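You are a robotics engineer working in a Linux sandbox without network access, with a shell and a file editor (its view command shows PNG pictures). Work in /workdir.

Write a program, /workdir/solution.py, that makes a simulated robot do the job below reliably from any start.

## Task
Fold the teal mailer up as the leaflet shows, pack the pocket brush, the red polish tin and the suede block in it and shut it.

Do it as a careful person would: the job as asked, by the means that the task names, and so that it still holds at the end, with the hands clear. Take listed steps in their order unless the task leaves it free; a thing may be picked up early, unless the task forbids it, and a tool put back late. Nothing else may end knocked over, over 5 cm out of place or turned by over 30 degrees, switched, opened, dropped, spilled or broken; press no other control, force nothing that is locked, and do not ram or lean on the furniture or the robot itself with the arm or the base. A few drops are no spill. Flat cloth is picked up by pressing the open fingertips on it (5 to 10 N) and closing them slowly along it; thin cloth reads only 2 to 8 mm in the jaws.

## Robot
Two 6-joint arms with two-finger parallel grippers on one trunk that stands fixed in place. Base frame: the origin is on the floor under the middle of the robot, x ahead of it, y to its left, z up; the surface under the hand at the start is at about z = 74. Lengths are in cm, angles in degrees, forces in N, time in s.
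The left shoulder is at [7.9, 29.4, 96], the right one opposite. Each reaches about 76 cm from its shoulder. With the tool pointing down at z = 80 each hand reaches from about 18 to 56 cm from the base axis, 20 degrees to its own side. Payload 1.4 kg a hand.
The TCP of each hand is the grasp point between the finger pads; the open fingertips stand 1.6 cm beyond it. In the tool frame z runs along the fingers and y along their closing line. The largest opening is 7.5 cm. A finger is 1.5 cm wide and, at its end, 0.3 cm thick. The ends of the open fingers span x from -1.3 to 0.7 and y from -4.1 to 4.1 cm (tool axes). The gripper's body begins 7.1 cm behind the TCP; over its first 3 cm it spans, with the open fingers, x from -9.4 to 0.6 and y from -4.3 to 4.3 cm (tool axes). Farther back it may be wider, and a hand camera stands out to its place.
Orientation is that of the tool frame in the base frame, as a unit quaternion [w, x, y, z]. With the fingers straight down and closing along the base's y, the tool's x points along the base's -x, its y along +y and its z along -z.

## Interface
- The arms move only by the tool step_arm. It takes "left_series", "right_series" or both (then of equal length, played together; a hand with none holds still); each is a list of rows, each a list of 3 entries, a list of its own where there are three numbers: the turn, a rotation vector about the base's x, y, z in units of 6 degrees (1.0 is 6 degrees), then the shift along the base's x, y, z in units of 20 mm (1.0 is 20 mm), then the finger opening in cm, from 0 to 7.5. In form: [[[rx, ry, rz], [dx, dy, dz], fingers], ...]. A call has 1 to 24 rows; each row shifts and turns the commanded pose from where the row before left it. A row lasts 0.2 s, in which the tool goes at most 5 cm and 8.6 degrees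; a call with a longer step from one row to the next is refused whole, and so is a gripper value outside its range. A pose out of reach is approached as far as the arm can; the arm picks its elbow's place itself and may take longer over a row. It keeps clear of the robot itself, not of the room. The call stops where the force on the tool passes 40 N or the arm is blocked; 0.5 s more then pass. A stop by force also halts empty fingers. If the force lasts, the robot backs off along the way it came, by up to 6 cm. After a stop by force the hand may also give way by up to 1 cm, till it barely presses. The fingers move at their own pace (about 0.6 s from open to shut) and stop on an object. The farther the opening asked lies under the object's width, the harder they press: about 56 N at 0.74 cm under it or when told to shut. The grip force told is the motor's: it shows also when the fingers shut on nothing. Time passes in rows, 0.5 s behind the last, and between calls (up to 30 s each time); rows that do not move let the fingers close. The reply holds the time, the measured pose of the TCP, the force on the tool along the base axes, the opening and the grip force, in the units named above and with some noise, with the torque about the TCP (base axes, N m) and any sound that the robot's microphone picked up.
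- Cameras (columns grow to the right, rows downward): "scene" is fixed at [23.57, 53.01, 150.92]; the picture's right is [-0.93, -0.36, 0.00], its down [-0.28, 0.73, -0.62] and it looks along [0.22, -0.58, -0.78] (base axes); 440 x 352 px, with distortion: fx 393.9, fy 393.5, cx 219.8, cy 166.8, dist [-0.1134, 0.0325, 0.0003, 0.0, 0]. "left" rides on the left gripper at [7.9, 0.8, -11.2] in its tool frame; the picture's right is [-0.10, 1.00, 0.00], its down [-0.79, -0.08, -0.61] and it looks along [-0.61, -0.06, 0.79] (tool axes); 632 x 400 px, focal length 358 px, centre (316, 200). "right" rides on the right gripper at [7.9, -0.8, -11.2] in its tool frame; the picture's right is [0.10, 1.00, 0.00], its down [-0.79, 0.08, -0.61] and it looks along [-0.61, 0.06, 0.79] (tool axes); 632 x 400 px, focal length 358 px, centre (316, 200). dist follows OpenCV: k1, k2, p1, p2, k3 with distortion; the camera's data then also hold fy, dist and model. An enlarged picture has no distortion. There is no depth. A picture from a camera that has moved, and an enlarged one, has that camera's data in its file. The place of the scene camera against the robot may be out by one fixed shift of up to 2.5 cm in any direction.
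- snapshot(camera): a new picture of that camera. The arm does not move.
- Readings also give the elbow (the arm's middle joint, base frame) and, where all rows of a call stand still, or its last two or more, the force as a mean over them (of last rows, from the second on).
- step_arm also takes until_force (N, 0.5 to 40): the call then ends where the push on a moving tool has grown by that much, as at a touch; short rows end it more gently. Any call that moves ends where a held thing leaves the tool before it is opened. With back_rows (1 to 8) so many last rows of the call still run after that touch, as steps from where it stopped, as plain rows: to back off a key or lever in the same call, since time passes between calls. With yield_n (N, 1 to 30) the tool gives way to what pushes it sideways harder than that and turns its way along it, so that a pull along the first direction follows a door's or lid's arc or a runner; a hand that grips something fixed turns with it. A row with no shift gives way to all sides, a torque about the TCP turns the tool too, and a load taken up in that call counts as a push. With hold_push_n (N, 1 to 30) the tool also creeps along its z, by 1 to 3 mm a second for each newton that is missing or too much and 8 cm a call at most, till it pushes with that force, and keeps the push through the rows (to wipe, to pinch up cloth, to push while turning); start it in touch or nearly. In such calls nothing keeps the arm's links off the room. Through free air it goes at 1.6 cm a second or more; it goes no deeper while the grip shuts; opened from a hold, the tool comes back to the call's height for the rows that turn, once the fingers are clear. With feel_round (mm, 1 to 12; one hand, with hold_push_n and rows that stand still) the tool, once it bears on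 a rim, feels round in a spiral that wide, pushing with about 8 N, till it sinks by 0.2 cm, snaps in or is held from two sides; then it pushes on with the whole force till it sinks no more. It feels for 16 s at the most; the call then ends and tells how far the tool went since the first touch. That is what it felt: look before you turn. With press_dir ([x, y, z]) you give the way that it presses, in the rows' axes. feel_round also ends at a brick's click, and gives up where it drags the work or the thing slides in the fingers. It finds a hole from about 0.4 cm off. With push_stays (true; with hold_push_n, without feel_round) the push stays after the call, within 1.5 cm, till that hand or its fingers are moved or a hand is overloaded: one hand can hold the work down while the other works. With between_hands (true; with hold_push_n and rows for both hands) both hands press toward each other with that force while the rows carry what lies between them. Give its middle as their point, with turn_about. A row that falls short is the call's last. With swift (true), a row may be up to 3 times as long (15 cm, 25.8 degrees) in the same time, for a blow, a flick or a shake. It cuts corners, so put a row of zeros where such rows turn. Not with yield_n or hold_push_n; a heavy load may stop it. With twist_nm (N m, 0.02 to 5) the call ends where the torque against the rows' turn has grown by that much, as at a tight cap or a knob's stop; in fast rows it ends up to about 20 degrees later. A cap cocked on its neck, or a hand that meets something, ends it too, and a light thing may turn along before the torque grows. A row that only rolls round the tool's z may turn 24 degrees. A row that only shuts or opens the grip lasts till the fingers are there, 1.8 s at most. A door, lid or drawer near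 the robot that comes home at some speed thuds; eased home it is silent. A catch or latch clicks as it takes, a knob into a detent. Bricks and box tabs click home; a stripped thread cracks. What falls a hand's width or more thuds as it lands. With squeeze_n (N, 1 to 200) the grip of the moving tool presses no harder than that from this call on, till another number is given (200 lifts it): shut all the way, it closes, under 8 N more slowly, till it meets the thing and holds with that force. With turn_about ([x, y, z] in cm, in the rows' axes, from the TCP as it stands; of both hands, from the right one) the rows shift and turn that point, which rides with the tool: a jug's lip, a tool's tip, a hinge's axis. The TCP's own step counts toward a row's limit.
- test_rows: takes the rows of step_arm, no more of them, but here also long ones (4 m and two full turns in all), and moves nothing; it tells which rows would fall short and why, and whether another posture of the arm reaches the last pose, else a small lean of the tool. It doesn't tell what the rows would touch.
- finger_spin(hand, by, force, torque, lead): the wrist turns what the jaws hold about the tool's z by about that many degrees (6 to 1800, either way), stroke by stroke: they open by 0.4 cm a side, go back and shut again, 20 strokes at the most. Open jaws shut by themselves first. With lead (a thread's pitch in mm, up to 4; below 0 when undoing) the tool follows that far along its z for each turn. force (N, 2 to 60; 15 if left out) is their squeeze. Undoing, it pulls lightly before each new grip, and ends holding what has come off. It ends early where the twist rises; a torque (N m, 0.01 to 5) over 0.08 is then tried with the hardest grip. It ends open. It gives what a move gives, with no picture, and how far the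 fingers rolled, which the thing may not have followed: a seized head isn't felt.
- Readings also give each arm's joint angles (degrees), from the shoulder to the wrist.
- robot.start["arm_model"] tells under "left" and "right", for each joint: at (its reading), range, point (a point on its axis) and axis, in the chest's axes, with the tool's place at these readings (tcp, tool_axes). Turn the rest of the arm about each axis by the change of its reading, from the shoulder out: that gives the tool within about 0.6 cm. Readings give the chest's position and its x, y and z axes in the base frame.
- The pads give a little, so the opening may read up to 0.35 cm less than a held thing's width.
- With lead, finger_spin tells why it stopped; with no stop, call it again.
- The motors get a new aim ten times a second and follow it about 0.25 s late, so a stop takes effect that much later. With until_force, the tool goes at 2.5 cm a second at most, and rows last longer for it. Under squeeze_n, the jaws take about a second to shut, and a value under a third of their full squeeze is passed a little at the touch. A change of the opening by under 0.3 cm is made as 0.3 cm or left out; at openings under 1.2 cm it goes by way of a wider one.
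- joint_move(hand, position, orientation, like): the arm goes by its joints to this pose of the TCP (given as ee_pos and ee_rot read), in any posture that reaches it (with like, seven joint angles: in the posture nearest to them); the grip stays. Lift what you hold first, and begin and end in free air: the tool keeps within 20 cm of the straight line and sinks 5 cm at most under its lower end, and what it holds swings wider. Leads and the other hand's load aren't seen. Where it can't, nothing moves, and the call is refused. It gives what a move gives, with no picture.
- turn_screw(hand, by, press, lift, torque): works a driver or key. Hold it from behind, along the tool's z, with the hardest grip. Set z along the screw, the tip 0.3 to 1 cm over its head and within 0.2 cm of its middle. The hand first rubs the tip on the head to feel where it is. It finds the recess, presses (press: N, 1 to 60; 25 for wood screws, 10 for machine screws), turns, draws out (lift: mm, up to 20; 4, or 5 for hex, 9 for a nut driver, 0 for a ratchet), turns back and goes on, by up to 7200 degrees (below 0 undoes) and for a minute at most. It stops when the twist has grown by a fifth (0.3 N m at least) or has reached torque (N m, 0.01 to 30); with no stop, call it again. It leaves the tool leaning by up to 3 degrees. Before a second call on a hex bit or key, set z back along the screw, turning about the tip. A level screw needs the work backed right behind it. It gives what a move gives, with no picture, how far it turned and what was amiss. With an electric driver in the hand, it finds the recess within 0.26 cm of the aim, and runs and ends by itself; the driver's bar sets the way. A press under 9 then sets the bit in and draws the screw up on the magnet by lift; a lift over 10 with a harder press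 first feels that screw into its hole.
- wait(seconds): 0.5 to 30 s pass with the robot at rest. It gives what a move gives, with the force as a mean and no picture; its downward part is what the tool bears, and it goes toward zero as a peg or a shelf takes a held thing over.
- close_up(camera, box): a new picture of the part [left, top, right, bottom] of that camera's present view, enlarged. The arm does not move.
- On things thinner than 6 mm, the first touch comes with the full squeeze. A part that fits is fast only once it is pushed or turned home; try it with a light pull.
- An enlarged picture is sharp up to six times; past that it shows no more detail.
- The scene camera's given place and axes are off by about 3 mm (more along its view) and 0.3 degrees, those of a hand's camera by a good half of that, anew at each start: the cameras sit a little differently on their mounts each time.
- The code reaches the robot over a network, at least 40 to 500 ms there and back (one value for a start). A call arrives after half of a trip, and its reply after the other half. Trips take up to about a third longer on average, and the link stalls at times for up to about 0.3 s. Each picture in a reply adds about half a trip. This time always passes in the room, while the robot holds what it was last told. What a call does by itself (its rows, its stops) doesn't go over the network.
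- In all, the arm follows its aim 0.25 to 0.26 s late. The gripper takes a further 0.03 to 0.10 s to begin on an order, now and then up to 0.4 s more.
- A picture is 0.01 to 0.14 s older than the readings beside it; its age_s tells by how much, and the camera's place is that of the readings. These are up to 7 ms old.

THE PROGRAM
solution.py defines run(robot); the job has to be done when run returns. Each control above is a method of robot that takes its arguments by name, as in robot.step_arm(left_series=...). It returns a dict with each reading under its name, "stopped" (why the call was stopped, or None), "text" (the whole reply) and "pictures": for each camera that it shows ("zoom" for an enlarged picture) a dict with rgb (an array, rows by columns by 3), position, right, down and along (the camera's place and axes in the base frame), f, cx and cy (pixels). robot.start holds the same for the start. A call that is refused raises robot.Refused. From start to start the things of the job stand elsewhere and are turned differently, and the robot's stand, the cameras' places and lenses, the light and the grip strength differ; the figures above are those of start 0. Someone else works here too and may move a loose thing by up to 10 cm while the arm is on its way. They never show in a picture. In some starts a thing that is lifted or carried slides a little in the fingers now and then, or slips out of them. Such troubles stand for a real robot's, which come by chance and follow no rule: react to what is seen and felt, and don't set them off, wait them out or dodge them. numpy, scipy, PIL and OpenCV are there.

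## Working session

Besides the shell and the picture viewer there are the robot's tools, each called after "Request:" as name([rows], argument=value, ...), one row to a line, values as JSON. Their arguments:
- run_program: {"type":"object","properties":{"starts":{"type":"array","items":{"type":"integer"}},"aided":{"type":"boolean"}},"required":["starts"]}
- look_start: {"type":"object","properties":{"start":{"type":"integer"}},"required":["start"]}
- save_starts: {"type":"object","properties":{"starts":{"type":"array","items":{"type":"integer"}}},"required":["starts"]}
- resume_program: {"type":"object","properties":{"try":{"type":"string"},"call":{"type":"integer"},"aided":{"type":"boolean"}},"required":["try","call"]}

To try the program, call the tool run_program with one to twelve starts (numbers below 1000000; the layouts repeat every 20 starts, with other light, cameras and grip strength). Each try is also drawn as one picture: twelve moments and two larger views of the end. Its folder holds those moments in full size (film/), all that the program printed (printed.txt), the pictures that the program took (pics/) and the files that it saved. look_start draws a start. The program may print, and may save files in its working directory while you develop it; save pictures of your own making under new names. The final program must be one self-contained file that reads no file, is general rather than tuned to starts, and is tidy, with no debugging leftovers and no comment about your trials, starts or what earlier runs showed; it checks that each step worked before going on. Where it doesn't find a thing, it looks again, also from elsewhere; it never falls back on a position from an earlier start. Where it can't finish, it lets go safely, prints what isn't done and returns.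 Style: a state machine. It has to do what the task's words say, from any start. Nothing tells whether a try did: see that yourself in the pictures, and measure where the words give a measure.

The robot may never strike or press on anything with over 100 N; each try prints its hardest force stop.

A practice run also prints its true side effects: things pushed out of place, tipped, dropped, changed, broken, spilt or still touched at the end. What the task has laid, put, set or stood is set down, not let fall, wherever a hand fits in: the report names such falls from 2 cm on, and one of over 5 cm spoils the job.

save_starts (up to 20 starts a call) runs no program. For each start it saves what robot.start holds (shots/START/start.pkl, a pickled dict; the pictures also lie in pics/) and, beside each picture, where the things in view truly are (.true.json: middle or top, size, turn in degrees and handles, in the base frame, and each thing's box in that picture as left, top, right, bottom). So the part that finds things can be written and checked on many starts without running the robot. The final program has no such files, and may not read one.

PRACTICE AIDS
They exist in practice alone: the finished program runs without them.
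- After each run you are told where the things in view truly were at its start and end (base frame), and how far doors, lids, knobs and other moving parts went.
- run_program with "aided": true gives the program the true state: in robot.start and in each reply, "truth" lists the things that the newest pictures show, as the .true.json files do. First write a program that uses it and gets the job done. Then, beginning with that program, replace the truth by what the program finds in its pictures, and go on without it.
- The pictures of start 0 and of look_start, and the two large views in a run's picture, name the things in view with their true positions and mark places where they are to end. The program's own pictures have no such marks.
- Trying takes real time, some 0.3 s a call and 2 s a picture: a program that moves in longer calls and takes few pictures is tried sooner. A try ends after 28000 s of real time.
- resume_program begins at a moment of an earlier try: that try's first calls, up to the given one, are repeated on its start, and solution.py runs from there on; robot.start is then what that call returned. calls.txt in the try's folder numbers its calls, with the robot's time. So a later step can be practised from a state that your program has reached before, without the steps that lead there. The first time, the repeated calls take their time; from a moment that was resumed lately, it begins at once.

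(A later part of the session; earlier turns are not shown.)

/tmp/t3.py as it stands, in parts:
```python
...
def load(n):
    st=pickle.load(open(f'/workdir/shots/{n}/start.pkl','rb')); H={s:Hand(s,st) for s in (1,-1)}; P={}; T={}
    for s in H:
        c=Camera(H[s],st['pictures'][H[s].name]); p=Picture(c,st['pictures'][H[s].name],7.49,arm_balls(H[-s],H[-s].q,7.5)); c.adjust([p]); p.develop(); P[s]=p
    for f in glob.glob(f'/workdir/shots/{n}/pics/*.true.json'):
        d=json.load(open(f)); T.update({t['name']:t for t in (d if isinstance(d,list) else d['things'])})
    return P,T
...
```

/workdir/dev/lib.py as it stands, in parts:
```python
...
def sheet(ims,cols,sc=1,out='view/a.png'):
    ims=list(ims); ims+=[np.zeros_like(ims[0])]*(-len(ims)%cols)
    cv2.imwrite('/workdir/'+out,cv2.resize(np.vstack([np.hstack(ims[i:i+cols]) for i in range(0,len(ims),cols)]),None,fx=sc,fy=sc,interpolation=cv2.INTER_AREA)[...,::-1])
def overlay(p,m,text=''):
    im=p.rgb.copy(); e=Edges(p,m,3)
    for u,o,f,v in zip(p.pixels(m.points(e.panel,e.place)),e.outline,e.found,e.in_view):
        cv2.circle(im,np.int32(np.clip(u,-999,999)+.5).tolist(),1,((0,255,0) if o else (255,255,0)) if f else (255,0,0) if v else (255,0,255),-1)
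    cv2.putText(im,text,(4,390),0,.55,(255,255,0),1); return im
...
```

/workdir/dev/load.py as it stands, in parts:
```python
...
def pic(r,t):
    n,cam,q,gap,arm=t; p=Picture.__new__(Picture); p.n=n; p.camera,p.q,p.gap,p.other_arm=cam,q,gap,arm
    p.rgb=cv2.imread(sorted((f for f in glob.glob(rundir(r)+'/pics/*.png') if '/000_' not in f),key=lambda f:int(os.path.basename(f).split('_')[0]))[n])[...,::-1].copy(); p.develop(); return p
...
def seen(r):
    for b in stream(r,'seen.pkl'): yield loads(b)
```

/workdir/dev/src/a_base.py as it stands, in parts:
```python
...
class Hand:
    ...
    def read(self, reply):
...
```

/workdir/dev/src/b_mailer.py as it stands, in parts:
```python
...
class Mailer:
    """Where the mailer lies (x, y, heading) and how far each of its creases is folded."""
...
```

```bash
cd /workdir; cat dev/src/i_pack.py dev/src/z_dev.py dev/load.py; cat dev/lib.py
```

```text
# ---------------------------------------------------------------- handling the things

GRIP_HEIGHT, GRIP_SQUEEZE = 0.85, 20
PACKING_LEAN = 38  # takes the fingers over the front wall and keeps the gripper off the upright lid
WORK_AREAS = ((0, 58, 28), (37, 55, 35))  # from x, to x, half width
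# Room that a grasp must have and should have to card, things, stand, table and what stands behind it.
LEAST_ROOMS, GOOD_ROOMS = np.array([-0.7, 0.7, 1.0, 0.4, -3.0]), np.array([1.5, 1.8, 2.5, 0.4, 2.0])

# held is the pose that the thing will have in the hand's frame.
Grasp = namedtuple('Grasp', 'cost hand place R lean width opening held')


def way_out(R):
    return unit(Z - R[:, 2])


def awkwardness(bench, hand, place, R, opening, obstacles):
    """How hard it is for the hand to come down to this pose; infinite where it cannot."""
    angles = [hand.joints_for(place + distance * way_out(R), R) for distance in (0, 3, 8)]
    if any(q is None or joint_room(q) < 1 for q in angles):
        return np.inf
    rooms = np.min([bench.rooms(hand, q, opening, obstacles)[1:] for q in angles], axis=0)
    lack = np.maximum(0, GOOD_ROOMS - rooms) * [1, 2, 1, 1, 0.5]
    return lack @ lack + max(0, 1 - min(map(joint_room, angles)) / 15) if (rooms > LEAST_ROOMS).all() else np.inf


def grasps(bench, thing, pose, leans, skews=(0,), rolls=(0,), lengthwise=False):
    """The ways to grip the thing at this pose, the best first."""
    sides = range(0, 360, 20) if thing.round else range(0, 360, 90 if lengthwise and thing.size[0] < 6.5 else 180)
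    found, obstacles = [], bench.surroundings(thing)
    place = pose[0] + (GRIP_HEIGHT - thing.size[2] / 2) * Z
    for hand, side, skew, lean, roll in itertools.product(bench.hands.values(), sides, (0,) if thing.round else skews,
                                                          leans, rolls):
        out, width = pose[1] @ level(side), thing.size[0 if side % 180 else 1]
        square = slanted(out, lean, out)
        R = turn(skew * Z) @ turn(roll * out) @ square
        for spare in (2.8, 1.6):
            opening = min(OPEN, width + spare + abs(skew) / 30)
            grip = place + max(0, lowest_corner(R, opening) + 0.25 - GRIP_HEIGHT) * Z
            cost = (awkwardness(bench, hand, grip, R, opening, obstacles) + abs(skew) / 15 + abs(roll) / 6
                    + abs(lean - leans[0]) / 25 + 1.5 / (opening - width))
            if cost < np.inf:
                held = square.T @ (pose[0] - grip), square.T @ pose[1]
                found.append(Grasp(cost, hand, grip, R, lean, width, opening, held))
    return sorted(found, key=lambda grasp: grasp.cost)


def packing_grasp(bench, thing, pose):
    options = grasps(bench, thing, pose, (PACKING_LEAN, PACKING_LEAN - 3, PACKING_LEAN + 3), (0, -12, 12))
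    return options[0] if options and options[0].cost < (12 if in_box(bench, pose) else 4) else None


def in_box(bench, pose):
    return (abs(bench.mailer.own(pose[0])[:2]) < [4.9, 7.9]).all() and bench.mailer['front'] > 45


def locate(bench, thing):
    """Looks for the thing where it was, then round about there, then all over the table; returns a close picture."""
    def view(distance):
        hands = sorted(bench.hands.values(), key=lambda hand: -hand.side * thing.pose[0][1])
        views = (bench.views(hand, thing.pose[0], distance, (10, 50, 90), (10, 25, 35)) for hand in hands)
        return list(itertools.islice(itertools.chain.from_iterable(views), 1))

    for _ in range(3):
        pictures = view(27) if thing.pose else []
        pose = thing.find(pictures, bench.table)
        if pose and np.linalg.norm(pose[0] - thing.pose[0]) < 5:
            thing.pose = pose
            return pictures
        pose = pose or thing.pose and thing.find(view(42), bench.table)
        thing.pose = pose or thing.find(search_table(bench), bench.table)
        if not thing.pose:
            break
    raise Setback(f'the {thing.name} is not in sight')


def pick_up(bench, thing, grasp, pictures):
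    """Grips the thing, which the pictures show, and lifts it a little."""
    hand, out = grasp.hand, way_out(grasp.R)
    hand.finger = 0.0
    bench.travel(hand, grasp.place + 8 * out, grasp.R, grasp.opening)
    judges = [thing.judge(picture, bench.mailer) for picture in [bench.picture(hand)] + pictures]
    score, seen = thing.fitted(judges[:1], thing.pose, (X, Y), Z)
    if score < -0.1 or score > 0.3 and np.linalg.norm(seen[0] - thing.pose[0]) > 1.5:
        raise Setback(f'the {thing.name} has been moved')
    place = grasp.place + thing.fitted(judges, thing.pose, (X, Y), Z)[1][0] - thing.pose[0]
    bench.move(hand, Stop(place + 3 * out))
    bench.move(hand, Stop(place), pace=1)
    bench.move(hand, Stop(opening=0), *[PAUSE] * 5, squeeze_n=GRIP_SQUEEZE)
    bench.loads[hand] = thing, grasp.held
    if hand.gap < 1.2:
        raise Setback(f'the fingers missed the {thing.name}')
    bench.move(hand, Stop(place + Z), Stop(place + 4.5 * out), pace=1.2)


def resting(thing, held, R, spot):
    """The hand's place at which the thing in it rests on the spot."""
    points = thing.points(held) @ R.T
    return spot - [*points[:, :2].mean(axis=0), points[:, 2].min()]


def let_go(bench, hand, spare=1.6):
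    """Opens the fingers by so much and draws them up from the thing."""
    (thing, held), (place, R) = bench.loads.pop(hand), hand.pose
    x, y, _ = place + R @ held[0]
    thing.pose = thing.lying(x, y, bearing(R @ held[1] @ X))
    bench.move(hand, Stop(opening=min(OPEN, hand.gap + spare), push=NO_PUSH), PAUSE, PAUSE, squeeze_n=FULL_SQUEEZE)
    bench.move(hand, Stop(hand.goal[0] + 2 * Z), pace=1)


def blank_way(bench):
    """Points of the table that the mailer covers or has yet to be shoved across."""
    if bench.mailer['back'] > 45:
        return bench.mailer.points()
    way = on_the_way(bench.mailer, steps_to(bench.mailer, sideways_goal(bench)), 10)
    return np.vstack([mailer.points()[::2] for mailer in way])


def in_work_area(points):
    return any(((points[:, 0] > near) & (points[:, 0] < far) & (abs(points[:, 1]) < half)).any()
               for near, far, half in WORK_AREAS)


def in_the_way(bench, thing):
    if lies_sideways(bench):
        return in_work_area(thing.points())
    return cdist(thing.points(), blank_way(bench)).min() < 3.5


def parking(bench, thing, grasp):
    """The hand's pose for setting the thing down out of the way and handy for packing, or None."""
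    obstacles, taken, options = bench.surroundings(thing), cKDTree(blank_way(bench)), []
    for x, y, angle in itertools.product(range(24, 64, 3), range(-49, 50, 3), range(90, 271, 30)):
        R = slanted(level(angle), grasp.lean, level(angle))
        place = resting(thing, grasp.held, R, vec(x, y, TABLE))
        pose = place + R @ grasp.held[0], R @ grasp.held[1]
        near = np.linalg.norm(pose[0] - thing.pose[0]) + abs(angle - 180) / 6
        options.append((near + 100 * in_work_area((thing.points(pose) - pose[0]) * 1.3 + pose[0]), place, R, pose))
    for _, place, R, pose in sorted(options, key=lambda option: option[0]):
        points = thing.points(pose)
        if (bench.table.margin(points) > 3 and bench.table.room(points) > 5 and taken.query(points)[0].min() > 5
                and room_between(np.pad(points, ((0, 0), (0, 1))), obstacles[2]) > 4
                and awkwardness(bench, grasp.hand, place, R, grasp.opening, obstacles) < 0.4
                and packing_grasp(bench, thing, pose)):
            return place, R
    return None


def set_down(bench, hand, place, R):
    bench.travel(hand, place + 4.5 * way_out(R), R, 0)
    bench.move(hand, Stop(place + Z), Stop(place - 0.1 * Z), pace=1)
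    let_go(bench, hand)
    bench.move(hand, Stop(place + 8 * way_out(R)))


def drag(bench, thing, goal):
    """Slides the thing toward the goal, with the fingertips pressing on its top."""
    step = (goal - thing.pose[0]) * [1, 1, 0]
    step *= min(1, 12 / np.linalg.norm(step))
    top, obstacles = thing.pose[0] + (thing.size[2] / 2 + 0.3) * Z + 0.6 * unit(step), bench.surroundings(thing)
    options = [(hand, slanted(level(angle), lean, level(angle))) for hand in bench.hands.values()
               for angle in range(0, 360, 20) for lean in (20, 38, 49)]
    costs = [sum(awkwardness(bench, hand, place, R, 0, obstacles) for place in (top, top + step)) for hand, R in options]
    if min(costs) == np.inf:
        raise Setback(f'the {thing.name} is out of reach')
    hand, R = options[np.argmin(costs)]
    hand.finger = 0.0
    bench.travel(hand, top + 8 * way_out(R), R, 0)
    bench.move(hand, Stop(top + Z))
    bench.move(hand, Stop(top, push=-6 * Z), Stop(top + step, push=2 * unit(step) - 6 * Z), Stop(push=NO_PUSH),
               Stop(top + step + 8 * way_out(R)), pace=1)
    thing.pose = thing.pose[0] + step, thing.pose[1]


def put_aside(bench, thing, pictures):
    """Moves the thing to where it is out of the way and can be gripped for packing."""
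    options = grasps(bench, thing, thing.pose, (20, 5, 32, 40, 46), (0, -20, 20), (0, -10, 10), lengthwise=True)
    for hand in dict.fromkeys(grasp.hand for grasp in options):
        grasp = next(grasp for grasp in options if grasp.hand is hand)
        spot = parking(bench, thing, grasp)
        if spot:
            pick_up(bench, thing, grasp, pictures)
            set_down(bench, hand, *spot)
            return
    if in_box(bench, thing.pose):
        drag(bench, thing, bench.mailer.at(vec(0.5, 0.6 * bench.mailer.own(thing.pose[0])[1], 0)))
    else:
        drag(bench, thing, vec(40, 38 if thing.pose[0][1] > 0 else -38, TABLE))


# ---------------------------------------------------------------- packing

# Where the things lie in the box, side by side, so that wings and tuck flap find room along the walls.
SLOTS = {'red polish tin': (0.8, -0.2), 'pocket brush': (0.3, 4.7), 'suede block': (0.4, -4.8)}
FINGER_ROOM, WIDEST = 0.7, 6.8


def inspect_box(bench):
    """Looks into the box from both sides and notes which things lie well in it; returns the pictures."""
    pictures = []
    for hand in bench.hands.values():
        bench.home(bench.other(hand))
        pictures += itertools.islice(bench.views(hand, bench.mailer.at(2 * Z), 31, (70, 40), (0, 10, 20)), 1)
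    if not (pictures and bench.follow(pictures, {})):
        bench.look(bench.hands[LEFT])
        raise Setback('the box has been moved')
    bench.packed = []
    for thing in bench.things:
        if not thing.pose or np.linalg.norm(thing.pose[0] - bench.mailer.place) > 20:
            continue
        judges = [thing.judge(picture, bench.mailer, bench.mailer.at(Z)) for picture in pictures]
        guesses = [thing.lying(*bench.mailer.at(vec(a, b, 0))[:2], bench.mailer['heading'] + angle, CARD)
                   for a in (-2, 0.4, 2.8) for b in np.arange(-6, 6.1, 1.2) for angle in range(0, 180, 30)]
        guess = max([thing.pose] + guesses, key=lambda pose: sum(judge(pose) for judge in judges))
        score, pose = thing.fitted(judges, guess, (X, Y), Z)
        if score > 0.3 * len(judges):
            thing.pose, points = pose, bench.mailer.own(thing.points(pose))
            if abs(points[:, 1]).max() < 6.7 and -4.5 < points[:, 0].min() and points[:, 0].max() < 5.3:
                bench.packed.append(thing)
    return pictures


def slot(bench, thing):
    """Where in the box the thing comes down and where it stays: beside the others if there is room, else on them."""
    (a, wanted), half = SLOTS[thing.name], thing.size[1] / 2
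    spans = [bench.mailer.own(other.points())[:, 1] for other in bench.packed]
    free = [(b, min([2.0] + [max(span.min() - b, b - span.max()) - half for span in spans]))
            for b in np.arange(half - WIDEST, WIDEST - half + 0.01, 0.1)]
    free = [(b, room) for b, room in free if room > FINGER_ROOM]
    if not free:
        base = max(bench.packed, key=lambda other: other.size[1])
        on_top = vec(a, np.clip(bench.mailer.own(base.pose[0])[1], -3.5, 3.5), CARD + base.size[2])
        return on_top, on_top
    b = min(free, key=lambda entry: abs(entry[0] - wanted) - 1.5 * min(entry[1], 1.2))[0]
    return vec(a, b, CARD), vec(a, np.clip(b, half - 6.1, 6.1 - half), CARD)


def pack(bench, thing, grasp, pictures):
    hand, watcher = grasp.hand, bench.other(grasp.hand)
    down, end = slot(bench, thing)
    upright = slanted(-X, grasp.lean, -X)
    roll = np.sign(down[1]) * np.interp(abs(down[1]) + thing.size[1] / 2, [4.8, WIDEST], [0, 15])
    R, over = turn(roll * X) @ upright, vec(-1.2, down[1], 6.6)
    came_from_box = in_box(bench, thing.pose)
    pick_up(bench, thing, grasp, pictures)
    if came_from_box:
        bench.move(hand, Stop(hand.goal[0] + 2.5 * Z))
    else:
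        bench.fly(hand, resting(thing, grasp.held, upright, vec(-2, 17 * hand.side, 4.5)), upright, 0)
    bench.look(watcher, bearings=(90,))
    if not came_from_box:
        bench.go(hand, Stop(resting(thing, grasp.held, upright, vec(-2, 12 * hand.side, 6.8)), upright))
    bench.go(hand, Stop(resting(thing, grasp.held, R, over), R))

    views = [bench.picture(watcher), bench.picture(hand)]
    bench.follow(views[:1], {})
    place, axes = hand.pose
    carried = place + axes @ grasp.held[0], axes @ grasp.held[1]
    score, seen = thing.fitted([thing.judge(view, bench.mailer, carried[0]) for view in views], carried,
                               (axes[:, 0], axes[:, 2]), axes[:, 1])
    held = (axes.T @ (seen[0] - place), axes.T @ seen[1]) if score > 0.5 else grasp.held
    bench.loads[hand] = thing, held
    if np.linalg.norm(held[0] - grasp.held[0]) > 1.3 or np.linalg.norm(turn_between(held[1], grasp.held[1])) > 22:
        raise Setback(f'the {thing.name} has slid in the fingers')

    def at(spot):
        return resting(thing, held, R, spot)

    bench.go(hand, Stop(at(vec(-0.2, down[1], 6.2))), Stop(at(vec(0, down[1], 4.2))), Stop(at(down + 0.5 * Z)),
             Stop(at(end + 0.3 * Z)), Stop(at(end - 0.1 * Z)), pace=0.8)
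    let_go(bench, hand, spare=0.9)
    thing.pose = thing.pose[0] + end[2] * Z, thing.pose[1]
    bench.go(hand, Stop(at(end + vec(-0.3, 0, 6))), Stop(at(end + vec(-4, 0, 9))))


def put_down_load(bench, hand):
    """Sets down what the hand carries, clear of the box, or notes where it lost it."""
    thing, held = bench.loads[hand]
    place, R = hand.goal
    if hand.gap < 1.2:
        let_go(bench, hand)
        return
    if np.linalg.norm(place - bench.mailer.place) < 16:
        bench.move(hand, Stop(place + max(0, TABLE + 8.5 - place[2]) * Z))
    thing.pose = place + R @ held[0], R @ held[1]
    lean = np.degrees(np.arccos(-R[2, 2]))
    spot = parking(bench, thing, Grasp(0, hand, place, R, lean, hand.gap, min(OPEN, hand.gap + 1.6), held))
    set_down(bench, hand, *(spot or (resting(thing, held, R, vec(*thing.pose[0][:2], TABLE)), R)))


# ======== development harness (not part of the final program)
import sys, time, pickle, io, zlib, base64, types, traceback
np.set_printoptions(precision=1, suppress=True, linewidth=200)
_G = globals(); _LOG = open('log.txt', 'w'); _TR = open('trace.txt', 'w'); _SPY = [None]; _JOB = [None]
def log(*a):
    s = ' '.join(map(str, a)); n = _SPY[0].n if _SPY[0] else 0
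    for f in (_LOG, _TR): f.write(f'{n} {s}\n'); f.flush()
def trace(s): _TR.write(f'{_SPY[0].n}   {s}\n'); _TR.flush()
def print(*a): log('PRINT', *a)
TRUE_NAME = {'front': 'front wall', 'back': 'back wall', 'lid': 'lid', 'tuck': 'tuck flap'}
for _s in (1, -1):
    for _a, _b in (('outer', 'outer wall'), ('top', 'wall top'), ('inner', 'inner wall'), ('front ear',) * 2, ('back ear',) * 2, ('wing', 'lid wing')):
        TRUE_NAME[part(_s, _a)] = part(_s, _b)
def short(n): return ''.join(w[0] for w in n.split()).upper()
def tidy(v): return str(np.round(v, 1)).replace('  ', ' ').replace('[ ', '[').replace('. ', ' ').replace('.]', ']').replace('  ', ' ').replace('-0 ', '0 ')
class Spy:
    def __init__(s, robot):
        s.robot = robot; s.start = robot.start; s.Refused = robot.Refused; s.T = {}; s.n = RES0; s.time = 0; s.seen = {}; s.upd(robot.start)
    def upd(s, r):
        for t in r.get('truth', []): s.T[t['name']] = t
        s.now = {t['name'] for t in r.get('truth', [])}; s.time = r.get('time', s.time)
        odd = {k: r[k] for k in r if not k.startswith(('left_', 'right_', 'chest', 'time', 'truth', 'text', 'pictures', 'stopped', 'left joints', 'right joints', 'arm_model')) and 'so far' not in k}
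        if odd and not r.get('pictures'): log('NOTE', str(odd)[:200])
        if r.get('stopped'): log('STOP', r['stopped'])
    def __getattr__(s, k):
        def f(**kw):
            s.n += 1; r = getattr(s.robot, k)(**kw); s.upd(r); return r
        return f
    def mailer(s):
        m = s.T.get('teal mailer')
        return m and {'x': m['centre'][0], 'y': m['centre'][1], 'heading': m['yaw'] + 90, **{k: s.T['teal mailer ' + v]['now'] for k, v in TRUE_NAME.items() if 'teal mailer ' + v in s.now}}
    def changes(s):
        t = s.mailer(); o = []
        if not t: return ''
        m = s.T['teal mailer']; p = np.array([*m['centre'], t['heading'], m['tilt']], float); p[2] -= 74
        if (abs(p - s.seen.get('M', 0)) > [.15, .15, .15, 1.2, 1.2]).any(): s.seen['M'] = p; o.append('M' + tidy(p))
        for k in CREASES:
            if k in t and abs(t[k] - s.seen.get(k, 0)) > 1.5: s.seen[k] = t[k]; o.append('%s=%.0f' % (short(k), t[k]))
        for n, u in s.T.items():
            if not n.startswith('teal') and 'centre' in u:
                p = np.array([*u['centre'], u['yaw'] + 90, u.get('tilt', 0)], float)
                if (abs(p - s.seen.get(n, 0)) > [.2, .2, .15, 3, 3]).any(): s.seen[n] = p; o.append(n.split()[-1] + tidy(p))
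        return ' '.join(o)
class _P(pickle.Pickler):
    def persistent_id(s, o):
        if isinstance(o, Spy): return ('spy',)
        if isinstance(o, (type, types.FunctionType)) and _G.get(o.__name__) is o and not o.__module__.startswith(('numpy', 'scipy', 'collections')): return ('g', o.__name__)
        if isinstance(o, types.FunctionType) and '<locals>' in o.__qualname__:
            return ('fn', o.__qualname__, dict(zip(o.__code__.co_freevars, [c.cell_contents for c in o.__closure__ or ()])))
class _U(pickle.Unpickler):
    def persistent_load(s, p):
        if p[0] == 'spy': return _SPY[0]
        if p[0] == 'g': return _G[p[1]]
        outer, _, inner = p[1].split('.'); code = next(c for c in _ORIG.get(outer, _G[outer]).__code__.co_consts if getattr(c, 'co_name', 0) == inner)
        return types.FunctionType(code, _G, inner, None, tuple(types.CellType(p[2][n]) for n in code.co_freevars))
_ORIG = {}
def dumps(o): b = io.BytesIO(); _P(b, 4).dump(o); return zlib.compress(b.getvalue(), 1)
def loads(b): return _U(io.BytesIO(zlib.decompress(b))).load()
def hook(owner, name):
    def deco(f):
        orig = owner[name] if isinstance(owner, dict) else getattr(owner, name)
        def g(*a, **k): return f(orig, *a, **k)
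        g.__name__ = name; g.__qualname__ = name
        if isinstance(owner, dict): _ORIG[name] = orig; owner[name] = g
        else: setattr(owner, name, g)
    return deco
def caller():
    f = sys._getframe(2)
    while f.f_code.co_name in ('g', '_', 'move', 'go', 'play', 'fly', 'travel', 'sweep', 'home', 'views', 'release', 'back_off', 'look', 'check'): last = f.f_code.co_name; f = f.f_back
    return f'{f.f_code.co_name}:{f.f_lineno - f.f_code.co_firstlineno}' + ('' if last in ('go', 'move', 'g') else '/' + last)
@hook(Body, 'play')
def _(orig, self, ways, **kw):
    try: return orig(self, ways, **kw)
    finally:
        m = _JOB[0].bench.mailer; M = m.axes if m else np.eye(3)
        trace(caller() + ''.join(' |%s e%s F%s g%.1f' % (h.name[0], tidy((h.pose[0] - h.goal[0]) @ M), tidy(np.round(h.felt @ M)), h.gap) for h in ways) + ' | ' + _SPY[0].changes())
@hook(Bench, 'picture')
def _(orig, self, hand):
    p = orig(self, hand); p.n = _K[0]; _K[0] += 1; return p
_K = [0]
@hook(Body, 'anchor')
def _(orig, self, h):
    q, (p, R) = h.q, h.reading; orig(self, h); log(' anchor', h.name, h.adrift, tidy(h.reading[0] - p), tidy(turn_between(R, h.reading[1])))
def light(ps): return [(p.n, p.camera, p.q, p.gap, p.other_arm) for p in ps]
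_SEEN = open('seen.pkl', 'wb')
def record(*a): pickle.dump(dumps(a), _SEEN); _SEEN.flush()
@hook(Bench, 'follow')
def _(orig, self, pictures, ranges):
    before = self.mailer; t0 = time.process_time(); ok = orig(self, pictures, ranges); t = _SPY[0].mailer(); m = self.mailer
    record('follow', _SPY[0].n, light(pictures), before.values, ranges, self.locked, m.values, t)
    o = ' '.join('%s=%.0f' % (short(k), m[k]) + ('(%.0f)' % t[k] if t and k in t else '') for k in CREASES if k in ranges or t and k in t and abs(t[k] - m[k]) > 4)
    d = ' d' + tidy([m['x'] - t['x'], m['y'] - t['y'], wrapped(m['heading'] - t['heading'])]) if t else ''
    log(' saw' if ok else ' MISS', caller(), tidy([m['x'], m['y'], m['heading']]) + d, o, 'm%.0f/%.2f' % match(pictures, m), '%.1fs' % (time.process_time() - t0)); return ok
def things_line(bench):
    o = []
    for t in bench.things:
        u = next((v for n, v in _SPY[0].T.items() if n.split()[-1] == t.name.split()[-1]), None)
        if not t.pose: o.append(t.name.split()[-1] + '?'); continue
        p = np.r_[t.pose[0][:2], bearing(t.pose[1][:, 0])]
        o.append(t.name.split()[-1] + tidy(p) + ('*' if t in bench.packed else '') + ('d' + tidy([*(p[:2] - u['centre'][:2]), 0 if t.round else (p[2] - u['yaw']) % 180 - 90]) if u else ''))
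    return ' '.join(o)
for _n in ('locate', 'inspect_box', 'calibrate_on_blank'):
    @hook(_G, _n)
    def _(orig, bench, *a, _n=_n):
        try: return orig(bench, *a)
        finally: log(' ' + _n, things_line(bench), *([tidy(h.errors[:6]) for h in bench.hands.values()] if _n[0] == 'c' else []))
@hook(_G, 'pick_up')
def _(orig, bench, thing, g, *a):
    log(' pick', thing.name, g.hand.name, 'cost %.1f lean %.0f out %.0f open %.1f' % (g.cost, g.lean, bearing(g.R[:, 0]), g.opening)); return orig(bench, thing, g, *a)
def run(robot):
    spy = _SPY[0] = Spy(robot); job = _JOB[0] = loads(base64.b64decode(RESUMED)) if RESUMED else Job(spy); points = open('points.pkl', 'wb')
    if RESUMED: exec(AFTER_RESUME, _G, {'job': job, 'bench': job.bench})
    try:
        while job.state:
            try:
                pickle.dump((spy.n, dumps(job)), points); points.flush(); log('STATE', job.state.__name__, 't=%.0f' % spy.time, 'upset' * job.upset)
                if job.state.__name__ == STOP_AT or spy.n > MAX_CALLS: return
                if job.upset: job.recover()
                job.state = job.state()
            except Setback as setback:
                log('SETBACK', setback, [f.name for f in traceback.extract_tb(sys.exc_info()[2]) if f.name not in ('g', '_')][1:]); job.upset = True
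                if job.tries['recover'] >= MAX_RECOVER: return
        log('DONE', 't=%.0f' % spy.time, spy.mailer() and {short(k): round(v) for k, v in spy.mailer().items()})
    except GiveUp as reason:
        log('GIVEUP', reason); job.clear_hands()
    except Exception:
        log('CRASH', traceback.format_exc()[-900:])
import os,sys
os.makedirs('/tmp/dry',exist_ok=True); os.chdir('/tmp/dry'); RESUMED=None; RES0=0
exec(open('/workdir/dev/lib.py').read()); exec(compile(open('/workdir/dev/src/z_dev.py').read(),'z_dev','exec'))
import builtins; print=builtins.print; np.set_printoptions(precision=2,suppress=True,linewidth=170)
for _k,_v in _ORIG.items(): _G[_k]=_v
def rundir(r): return glob.glob('/workdir/runs/%s*'%r)[0]
def stream(r,name):
    f=open(rundir(r)+'/'+name,'rb')
    while 1:
        try: yield pickle.load(f)
        except EOFError: return
def jobs(r):
    for n,b in stream(r,'points.pkl'): yield n,loads(b)
def job_at(r,k): return next(loads(b) for n,b in stream(r,'points.pkl') if n==k)
def pic(r,t):
    n,cam,q,gap,arm=t; p=Picture.__new__(Picture); p.n=n; p.camera,p.q,p.gap,p.other_arm=cam,q,gap,arm
    p.rgb=cv2.imread(sorted((f for f in glob.glob(rundir(r)+'/pics/*.png') if '/000_' not in f),key=lambda f:int(os.path.basename(f).split('_')[0]))[n])[...,::-1].copy(); p.develop(); return p
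OFFS={}
def seen(r):
    for b in stream(r,'seen.pkl'): yield loads(b)
import glob,pickle,sys,os,time
for _f in sorted(glob.glob('/workdir/dev/src/[a-w]_*.py')): exec(compile(open(_f).read(),_f,'exec'))
np.set_printoptions(precision=2,suppress=True,linewidth=170)
def classes(p):
    im=np.full(p.rgb.shape,128,np.uint8)
    for m,c in ((p.backdrop,(230,230,230)),(p.wood,(190,150,100)),(p.dark,(30,30,30)),(p.teal,(0,140,140)),(p.red,(255,0,0)),(p.yellow,(255,255,0))): im[m]=c
    im[p.hidden]=im[p.hidden]//2+np.uint8([60,0,120]); return im
def sheet(ims,cols,sc=1,out='view/a.png'):
    ims=list(ims); ims+=[np.zeros_like(ims[0])]*(-len(ims)%cols)
    cv2.imwrite('/workdir/'+out,cv2.resize(np.vstack([np.hstack(ims[i:i+cols]) for i in range(0,len(ims),cols)]),None,fx=sc,fy=sc,interpolation=cv2.INTER_AREA)[...,::-1])
def overlay(p,m,text=''):
    im=p.rgb.copy(); e=Edges(p,m,3)
    for u,o,f,v in zip(p.pixels(m.points(e.panel,e.place)),e.outline,e.found,e.in_view):
        cv2.circle(im,np.int32(np.clip(u,-999,999)+.5).tolist(),1,((0,255,0) if o else (255,255,0)) if f else (255,0,0) if v else (255,0,255),-1)
    cv2.putText(im,text,(4,390),0,.55,(255,255,0),1); return im
def load_survey(run):
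    T,D=pickle.load(open(f'/workdir/runs/{run}/survey.pkl','rb')); st=pickle.load(open(f'/workdir/shots/{run.split("start")[1]}/start.pkl','rb'))
    H={s:Hand(s,st) for s in (1,-1)}; C={s:Camera(H[s],st['pictures'][H[s].name]) for s in H}
    return T,H,C,[Picture(C[s],shot,7.49,arm_balls(H[-s],*o[-s])) for s,q,r,shot,o in D if s]
```

```bash
cd /workdir; ls runs/069_start9/pics | tail -40; grep -n "" runs/069_start9/trace.txt | sed -n 95,150p | cut -c1-200
```

```text
326_right.json
326_right.png
352_right.json
352_right.png
354_right.json
354_right.png
362_left.json
362_left.png
385_left.json
385_left.png
387_left.json
387_left.png
389_left.json
389_left.png
391_left.json
391_left.png
409_left.json
409_left.png
412_left.json
412_left.png
414_left.json
414_left.png
416_left.json
416_left.png
434_left.json
434_left.png
436_left.json
436_left.png
438_left.json
438_left.png
440_left.json
440_left.png
458_left.json
458_left.png
460_left.json
460_left.png
462_left.json
462_left.png
464_left.json
464_left.png
95:296   lock_wall:7 |r e[-0.4 0.2 0.4] F[3 0 -14] g1.3 | RO=90 RT=84 RI=84
96:297   lock_wall:9 |r e[-0.4 0.2 0.4] F[3 0 -14] g1.3 | 
97:298   lock_wall:9 |r e[-0.6 -0.2 -0.6] F[1 0 -10] g0.6 | RT=80 RI=100
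98:299   lock_wall:9 |r e[-0.6 -0.2 -0.6] F[1 0 -10] g0.6 | 
99:300   lock_wall:10 |r e[0 0 0] F[-1 0 1] g2.4 | 
100:301   lock_wall:13 |r e[0 -0.2 0 ] F[1 0 -3] g0.0 | 
101:302 NOTE {'heard': 'click'}
102:302   lock_wall:14 |r e[-0.1 -0.2 -0.1] F[-2 0 4] g0.0 | RT=91 RI=88
103:303   lock_side_walls:8/check |r e[-0.2 -0.1 -0.2] F[-2 -1 7] g7.5 | B=88
104:305   lock_side_walls:8/check |r e[0.2 -0.1 -0.4] F[-1 0 3] g7.5 | 
105:306  saw lock_side_walls:8/check [43.9 0.2 0.6] d[0.1 0.2 -0.4] RO=89 RT=76 RI=94(88) m84/0.97 1.0s
106:306 STATE fold_ears t=630 
107:306 STATE lock_side_walls t=630 
108:307   slip_off:3 |l e[-0.1 -0.1 -0.2] F[-1 1 4] g3.2 | M[43.6 0 0.1 1 0 ] LO=1
109:308   free_hands:3/home |l e[0 -0.2 0.1] F[0 1 3] g3.2 | 
110:309   hold_wall:11/fly |r e[-0.1 -0.2 -0.2] F[1 0 -2] g3.0 | 
111:310   hold_wall:13 |r e[0.2 0 -0.2] F[1 0 -1] g0.6 | M[43.6 0.3 0.1 1 0 ]
112:311   hold_wall:14 |r e[0 0 -0.5] F[0 0 -11] g0.6 | 
113:312   hold_wall:15/look |l e[0 -0.1 0.1] F[0 -1 -1] g7.5 | 
114:313  saw hold_wall:15/look [43.4 0.1 0.6] d[-0.2 -0.2 -0.4]  m56/0.88 0.0s
115:314   roll_wall:12/fly |l e[-0.1 -0.1 -0.2] F[1 2 2] g0.0 | 
116:315   roll_wall:13 |l e[-0.2 0 0.1] F[1 -2 -1] g0.0 | 
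117:316   roll_wall:14 |r e[-0.1 -0.3 -0.3] F[1 1 -0] g0.6 | M[43.2 0.1 0.9 1 3 ]
118:317   roll_wall:15 |l e[-0.3 0 -0.3] F[0 -1 0] g0.0 | LO=3
119:318   roll_wall:16 |r e[-0.4 -0.1 -0.5] F[0 0 -12] g0.6 | M[43.4 0 0.1 1 0 ] LO=8 LT=4 LI=4
120:319   roll_wall:19 |l e[-0.2 -0.8 0.7] F[0 -1 1] g0.0 | LO=23 LT=12 LI=11
121:320   roll_wall:30/sweep |l e[-0.1 -0.4 0.3] F[0 -1 -0] g0.0 | LO=42 LT=6 LI=4 LBE=83
122:321   roll_wall:30/sweep |l e[-0.2 -0.2 -0.1] F[0 -1 -1] g0.0 | LO=70 LFE=88 LBE=87
123:322   roll_wall:30/sweep |l e[0 0.1 0 ] F[0 -2 -2] g0.0 | LO=87 LBE=89
124:323   roll_wall:40 |l e[-0.1 0 -0.1] F[1 0 -2] g7.5 | LO=76
125:324   roll_wall:43 |l e[-0.5 0.5 -0.6] F[0 1 -2] g7.5 | LO=90 LT=103 LI=48 LFE=90
126:325   roll_wall:47 |l e[0 -0.1 -0.1] F[-1 1 2] g3.7 | LT=100 LI=51
127:326   lock_wall:5 |l e[-0.1 -0.4 0 ] F[0 1 1] g1.6 | LT=95 LI=70
128:327   lock_wall:7 |l e[-0.2 -0.3 0.5] F[3 0 -14] g1.6 | 
129:328   lock_wall:9 |l e[-0.2 -0.3 0.5] F[3 0 -14] g1.5 | LT=91 LI=75
130:329   lock_wall:9 |l e[-0.2 -0.3 0.5] F[3 0 -14] g1.4 | LT=88 LI=78
131:330   lock_wall:9 |l e[-0.2 0.1 0.3] F[2 -1 -14] g0.6 | LT=80 LI=101
132:331   lock_wall:10 |l e[0.1 -0.1 0.2] F[0 0 0] g2.4 | LT=83 LI=96
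133:332   lock_wall:13 |l e[-0.1 -0.1 0 ] F[1 0 -4] g0.0 | 
134:333 NOTE {'heard': 'click'}
135:333   lock_wall:14 |l e[-0.3 0 -0.1] F[-1 0 3] g0.0 | LT=95 LI=84
136:334   lock_side_walls:8/check |l e[-0.2 -0.1 -0.1] F[-2 2 6] g7.5 | RT=92
137:336   lock_side_walls:8/check |l e[-0.1 -0.1 -0.3] F[-1 1 4] g7.5 | 
138:337  saw lock_side_walls:8/check [43.5 -0.1 0.5] d[0.1 0 -0.5] LO=90 LT=105(95) LI=55(84) m94/0.92 1.1s
139:338   lock_side_walls:16/check |l e[0 -0.1 0.1] F[1 0 -1] g7.5 | 
140:340   lock_side_walls:16/check |l e[-0.1 -0.3 -0.2] F[0 0 2] g7.5 | 
141:341  saw lock_side_walls:16/check [43.4 -0.1 0.5] d[0 0 -0.5] LT=105(95) LI=55(84) LFE=104 LBE=95 m92/0.89 0.7s
142:341 STATE fold_ears t=712 
143:341 STATE lock_side_walls t=712 
144:342   roll_wall:24/fly |l e[-0.1 0 0 ] F[1 0 0] g0.0 | 
145:343   roll_wall:25 |l e[-0.2 -0.2 0 ] F[-1 0 -0] g0.0 | 
146:344   roll_wall:30/sweep |l e[-0.4 -0.6 0.6] F[1 -1 -1] g0.0 | 
147:345   roll_wall:30/sweep |l e[-0.1 0.2 -0.1] F[0 -3 -1] g0.0 | 
148:346   roll_wall:40 |l e[0 0 0] F[0 0 -1] g7.5 | 
149:347   roll_wall:43 |l e[-1 1 -1.1] F[1 0 -3] g7.5 | 
150:348   roll_wall:47 |l e[-0.1 -0.1 -0.2] F[-1 0 1] g5.1 | 
```

```bash
cd /workdir; cat > /tmp/a.py <<'E'
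exec(open('/workdir/dev/load.py').read())
r='069'; ims=[]
for s in seen(r):
    _,n,ps,before,ranges,locked,after,t=s
    if n in (306,337,360):
        for t_ in ps:
            p=pic(r,t_); m=Mailer(after)
            ims+= [p.rgb.copy(), overlay(p,m,str(n))]
sheet(ims[:8],2,1)
E
python3 /tmp/a.py
```

```text
(no output)
```

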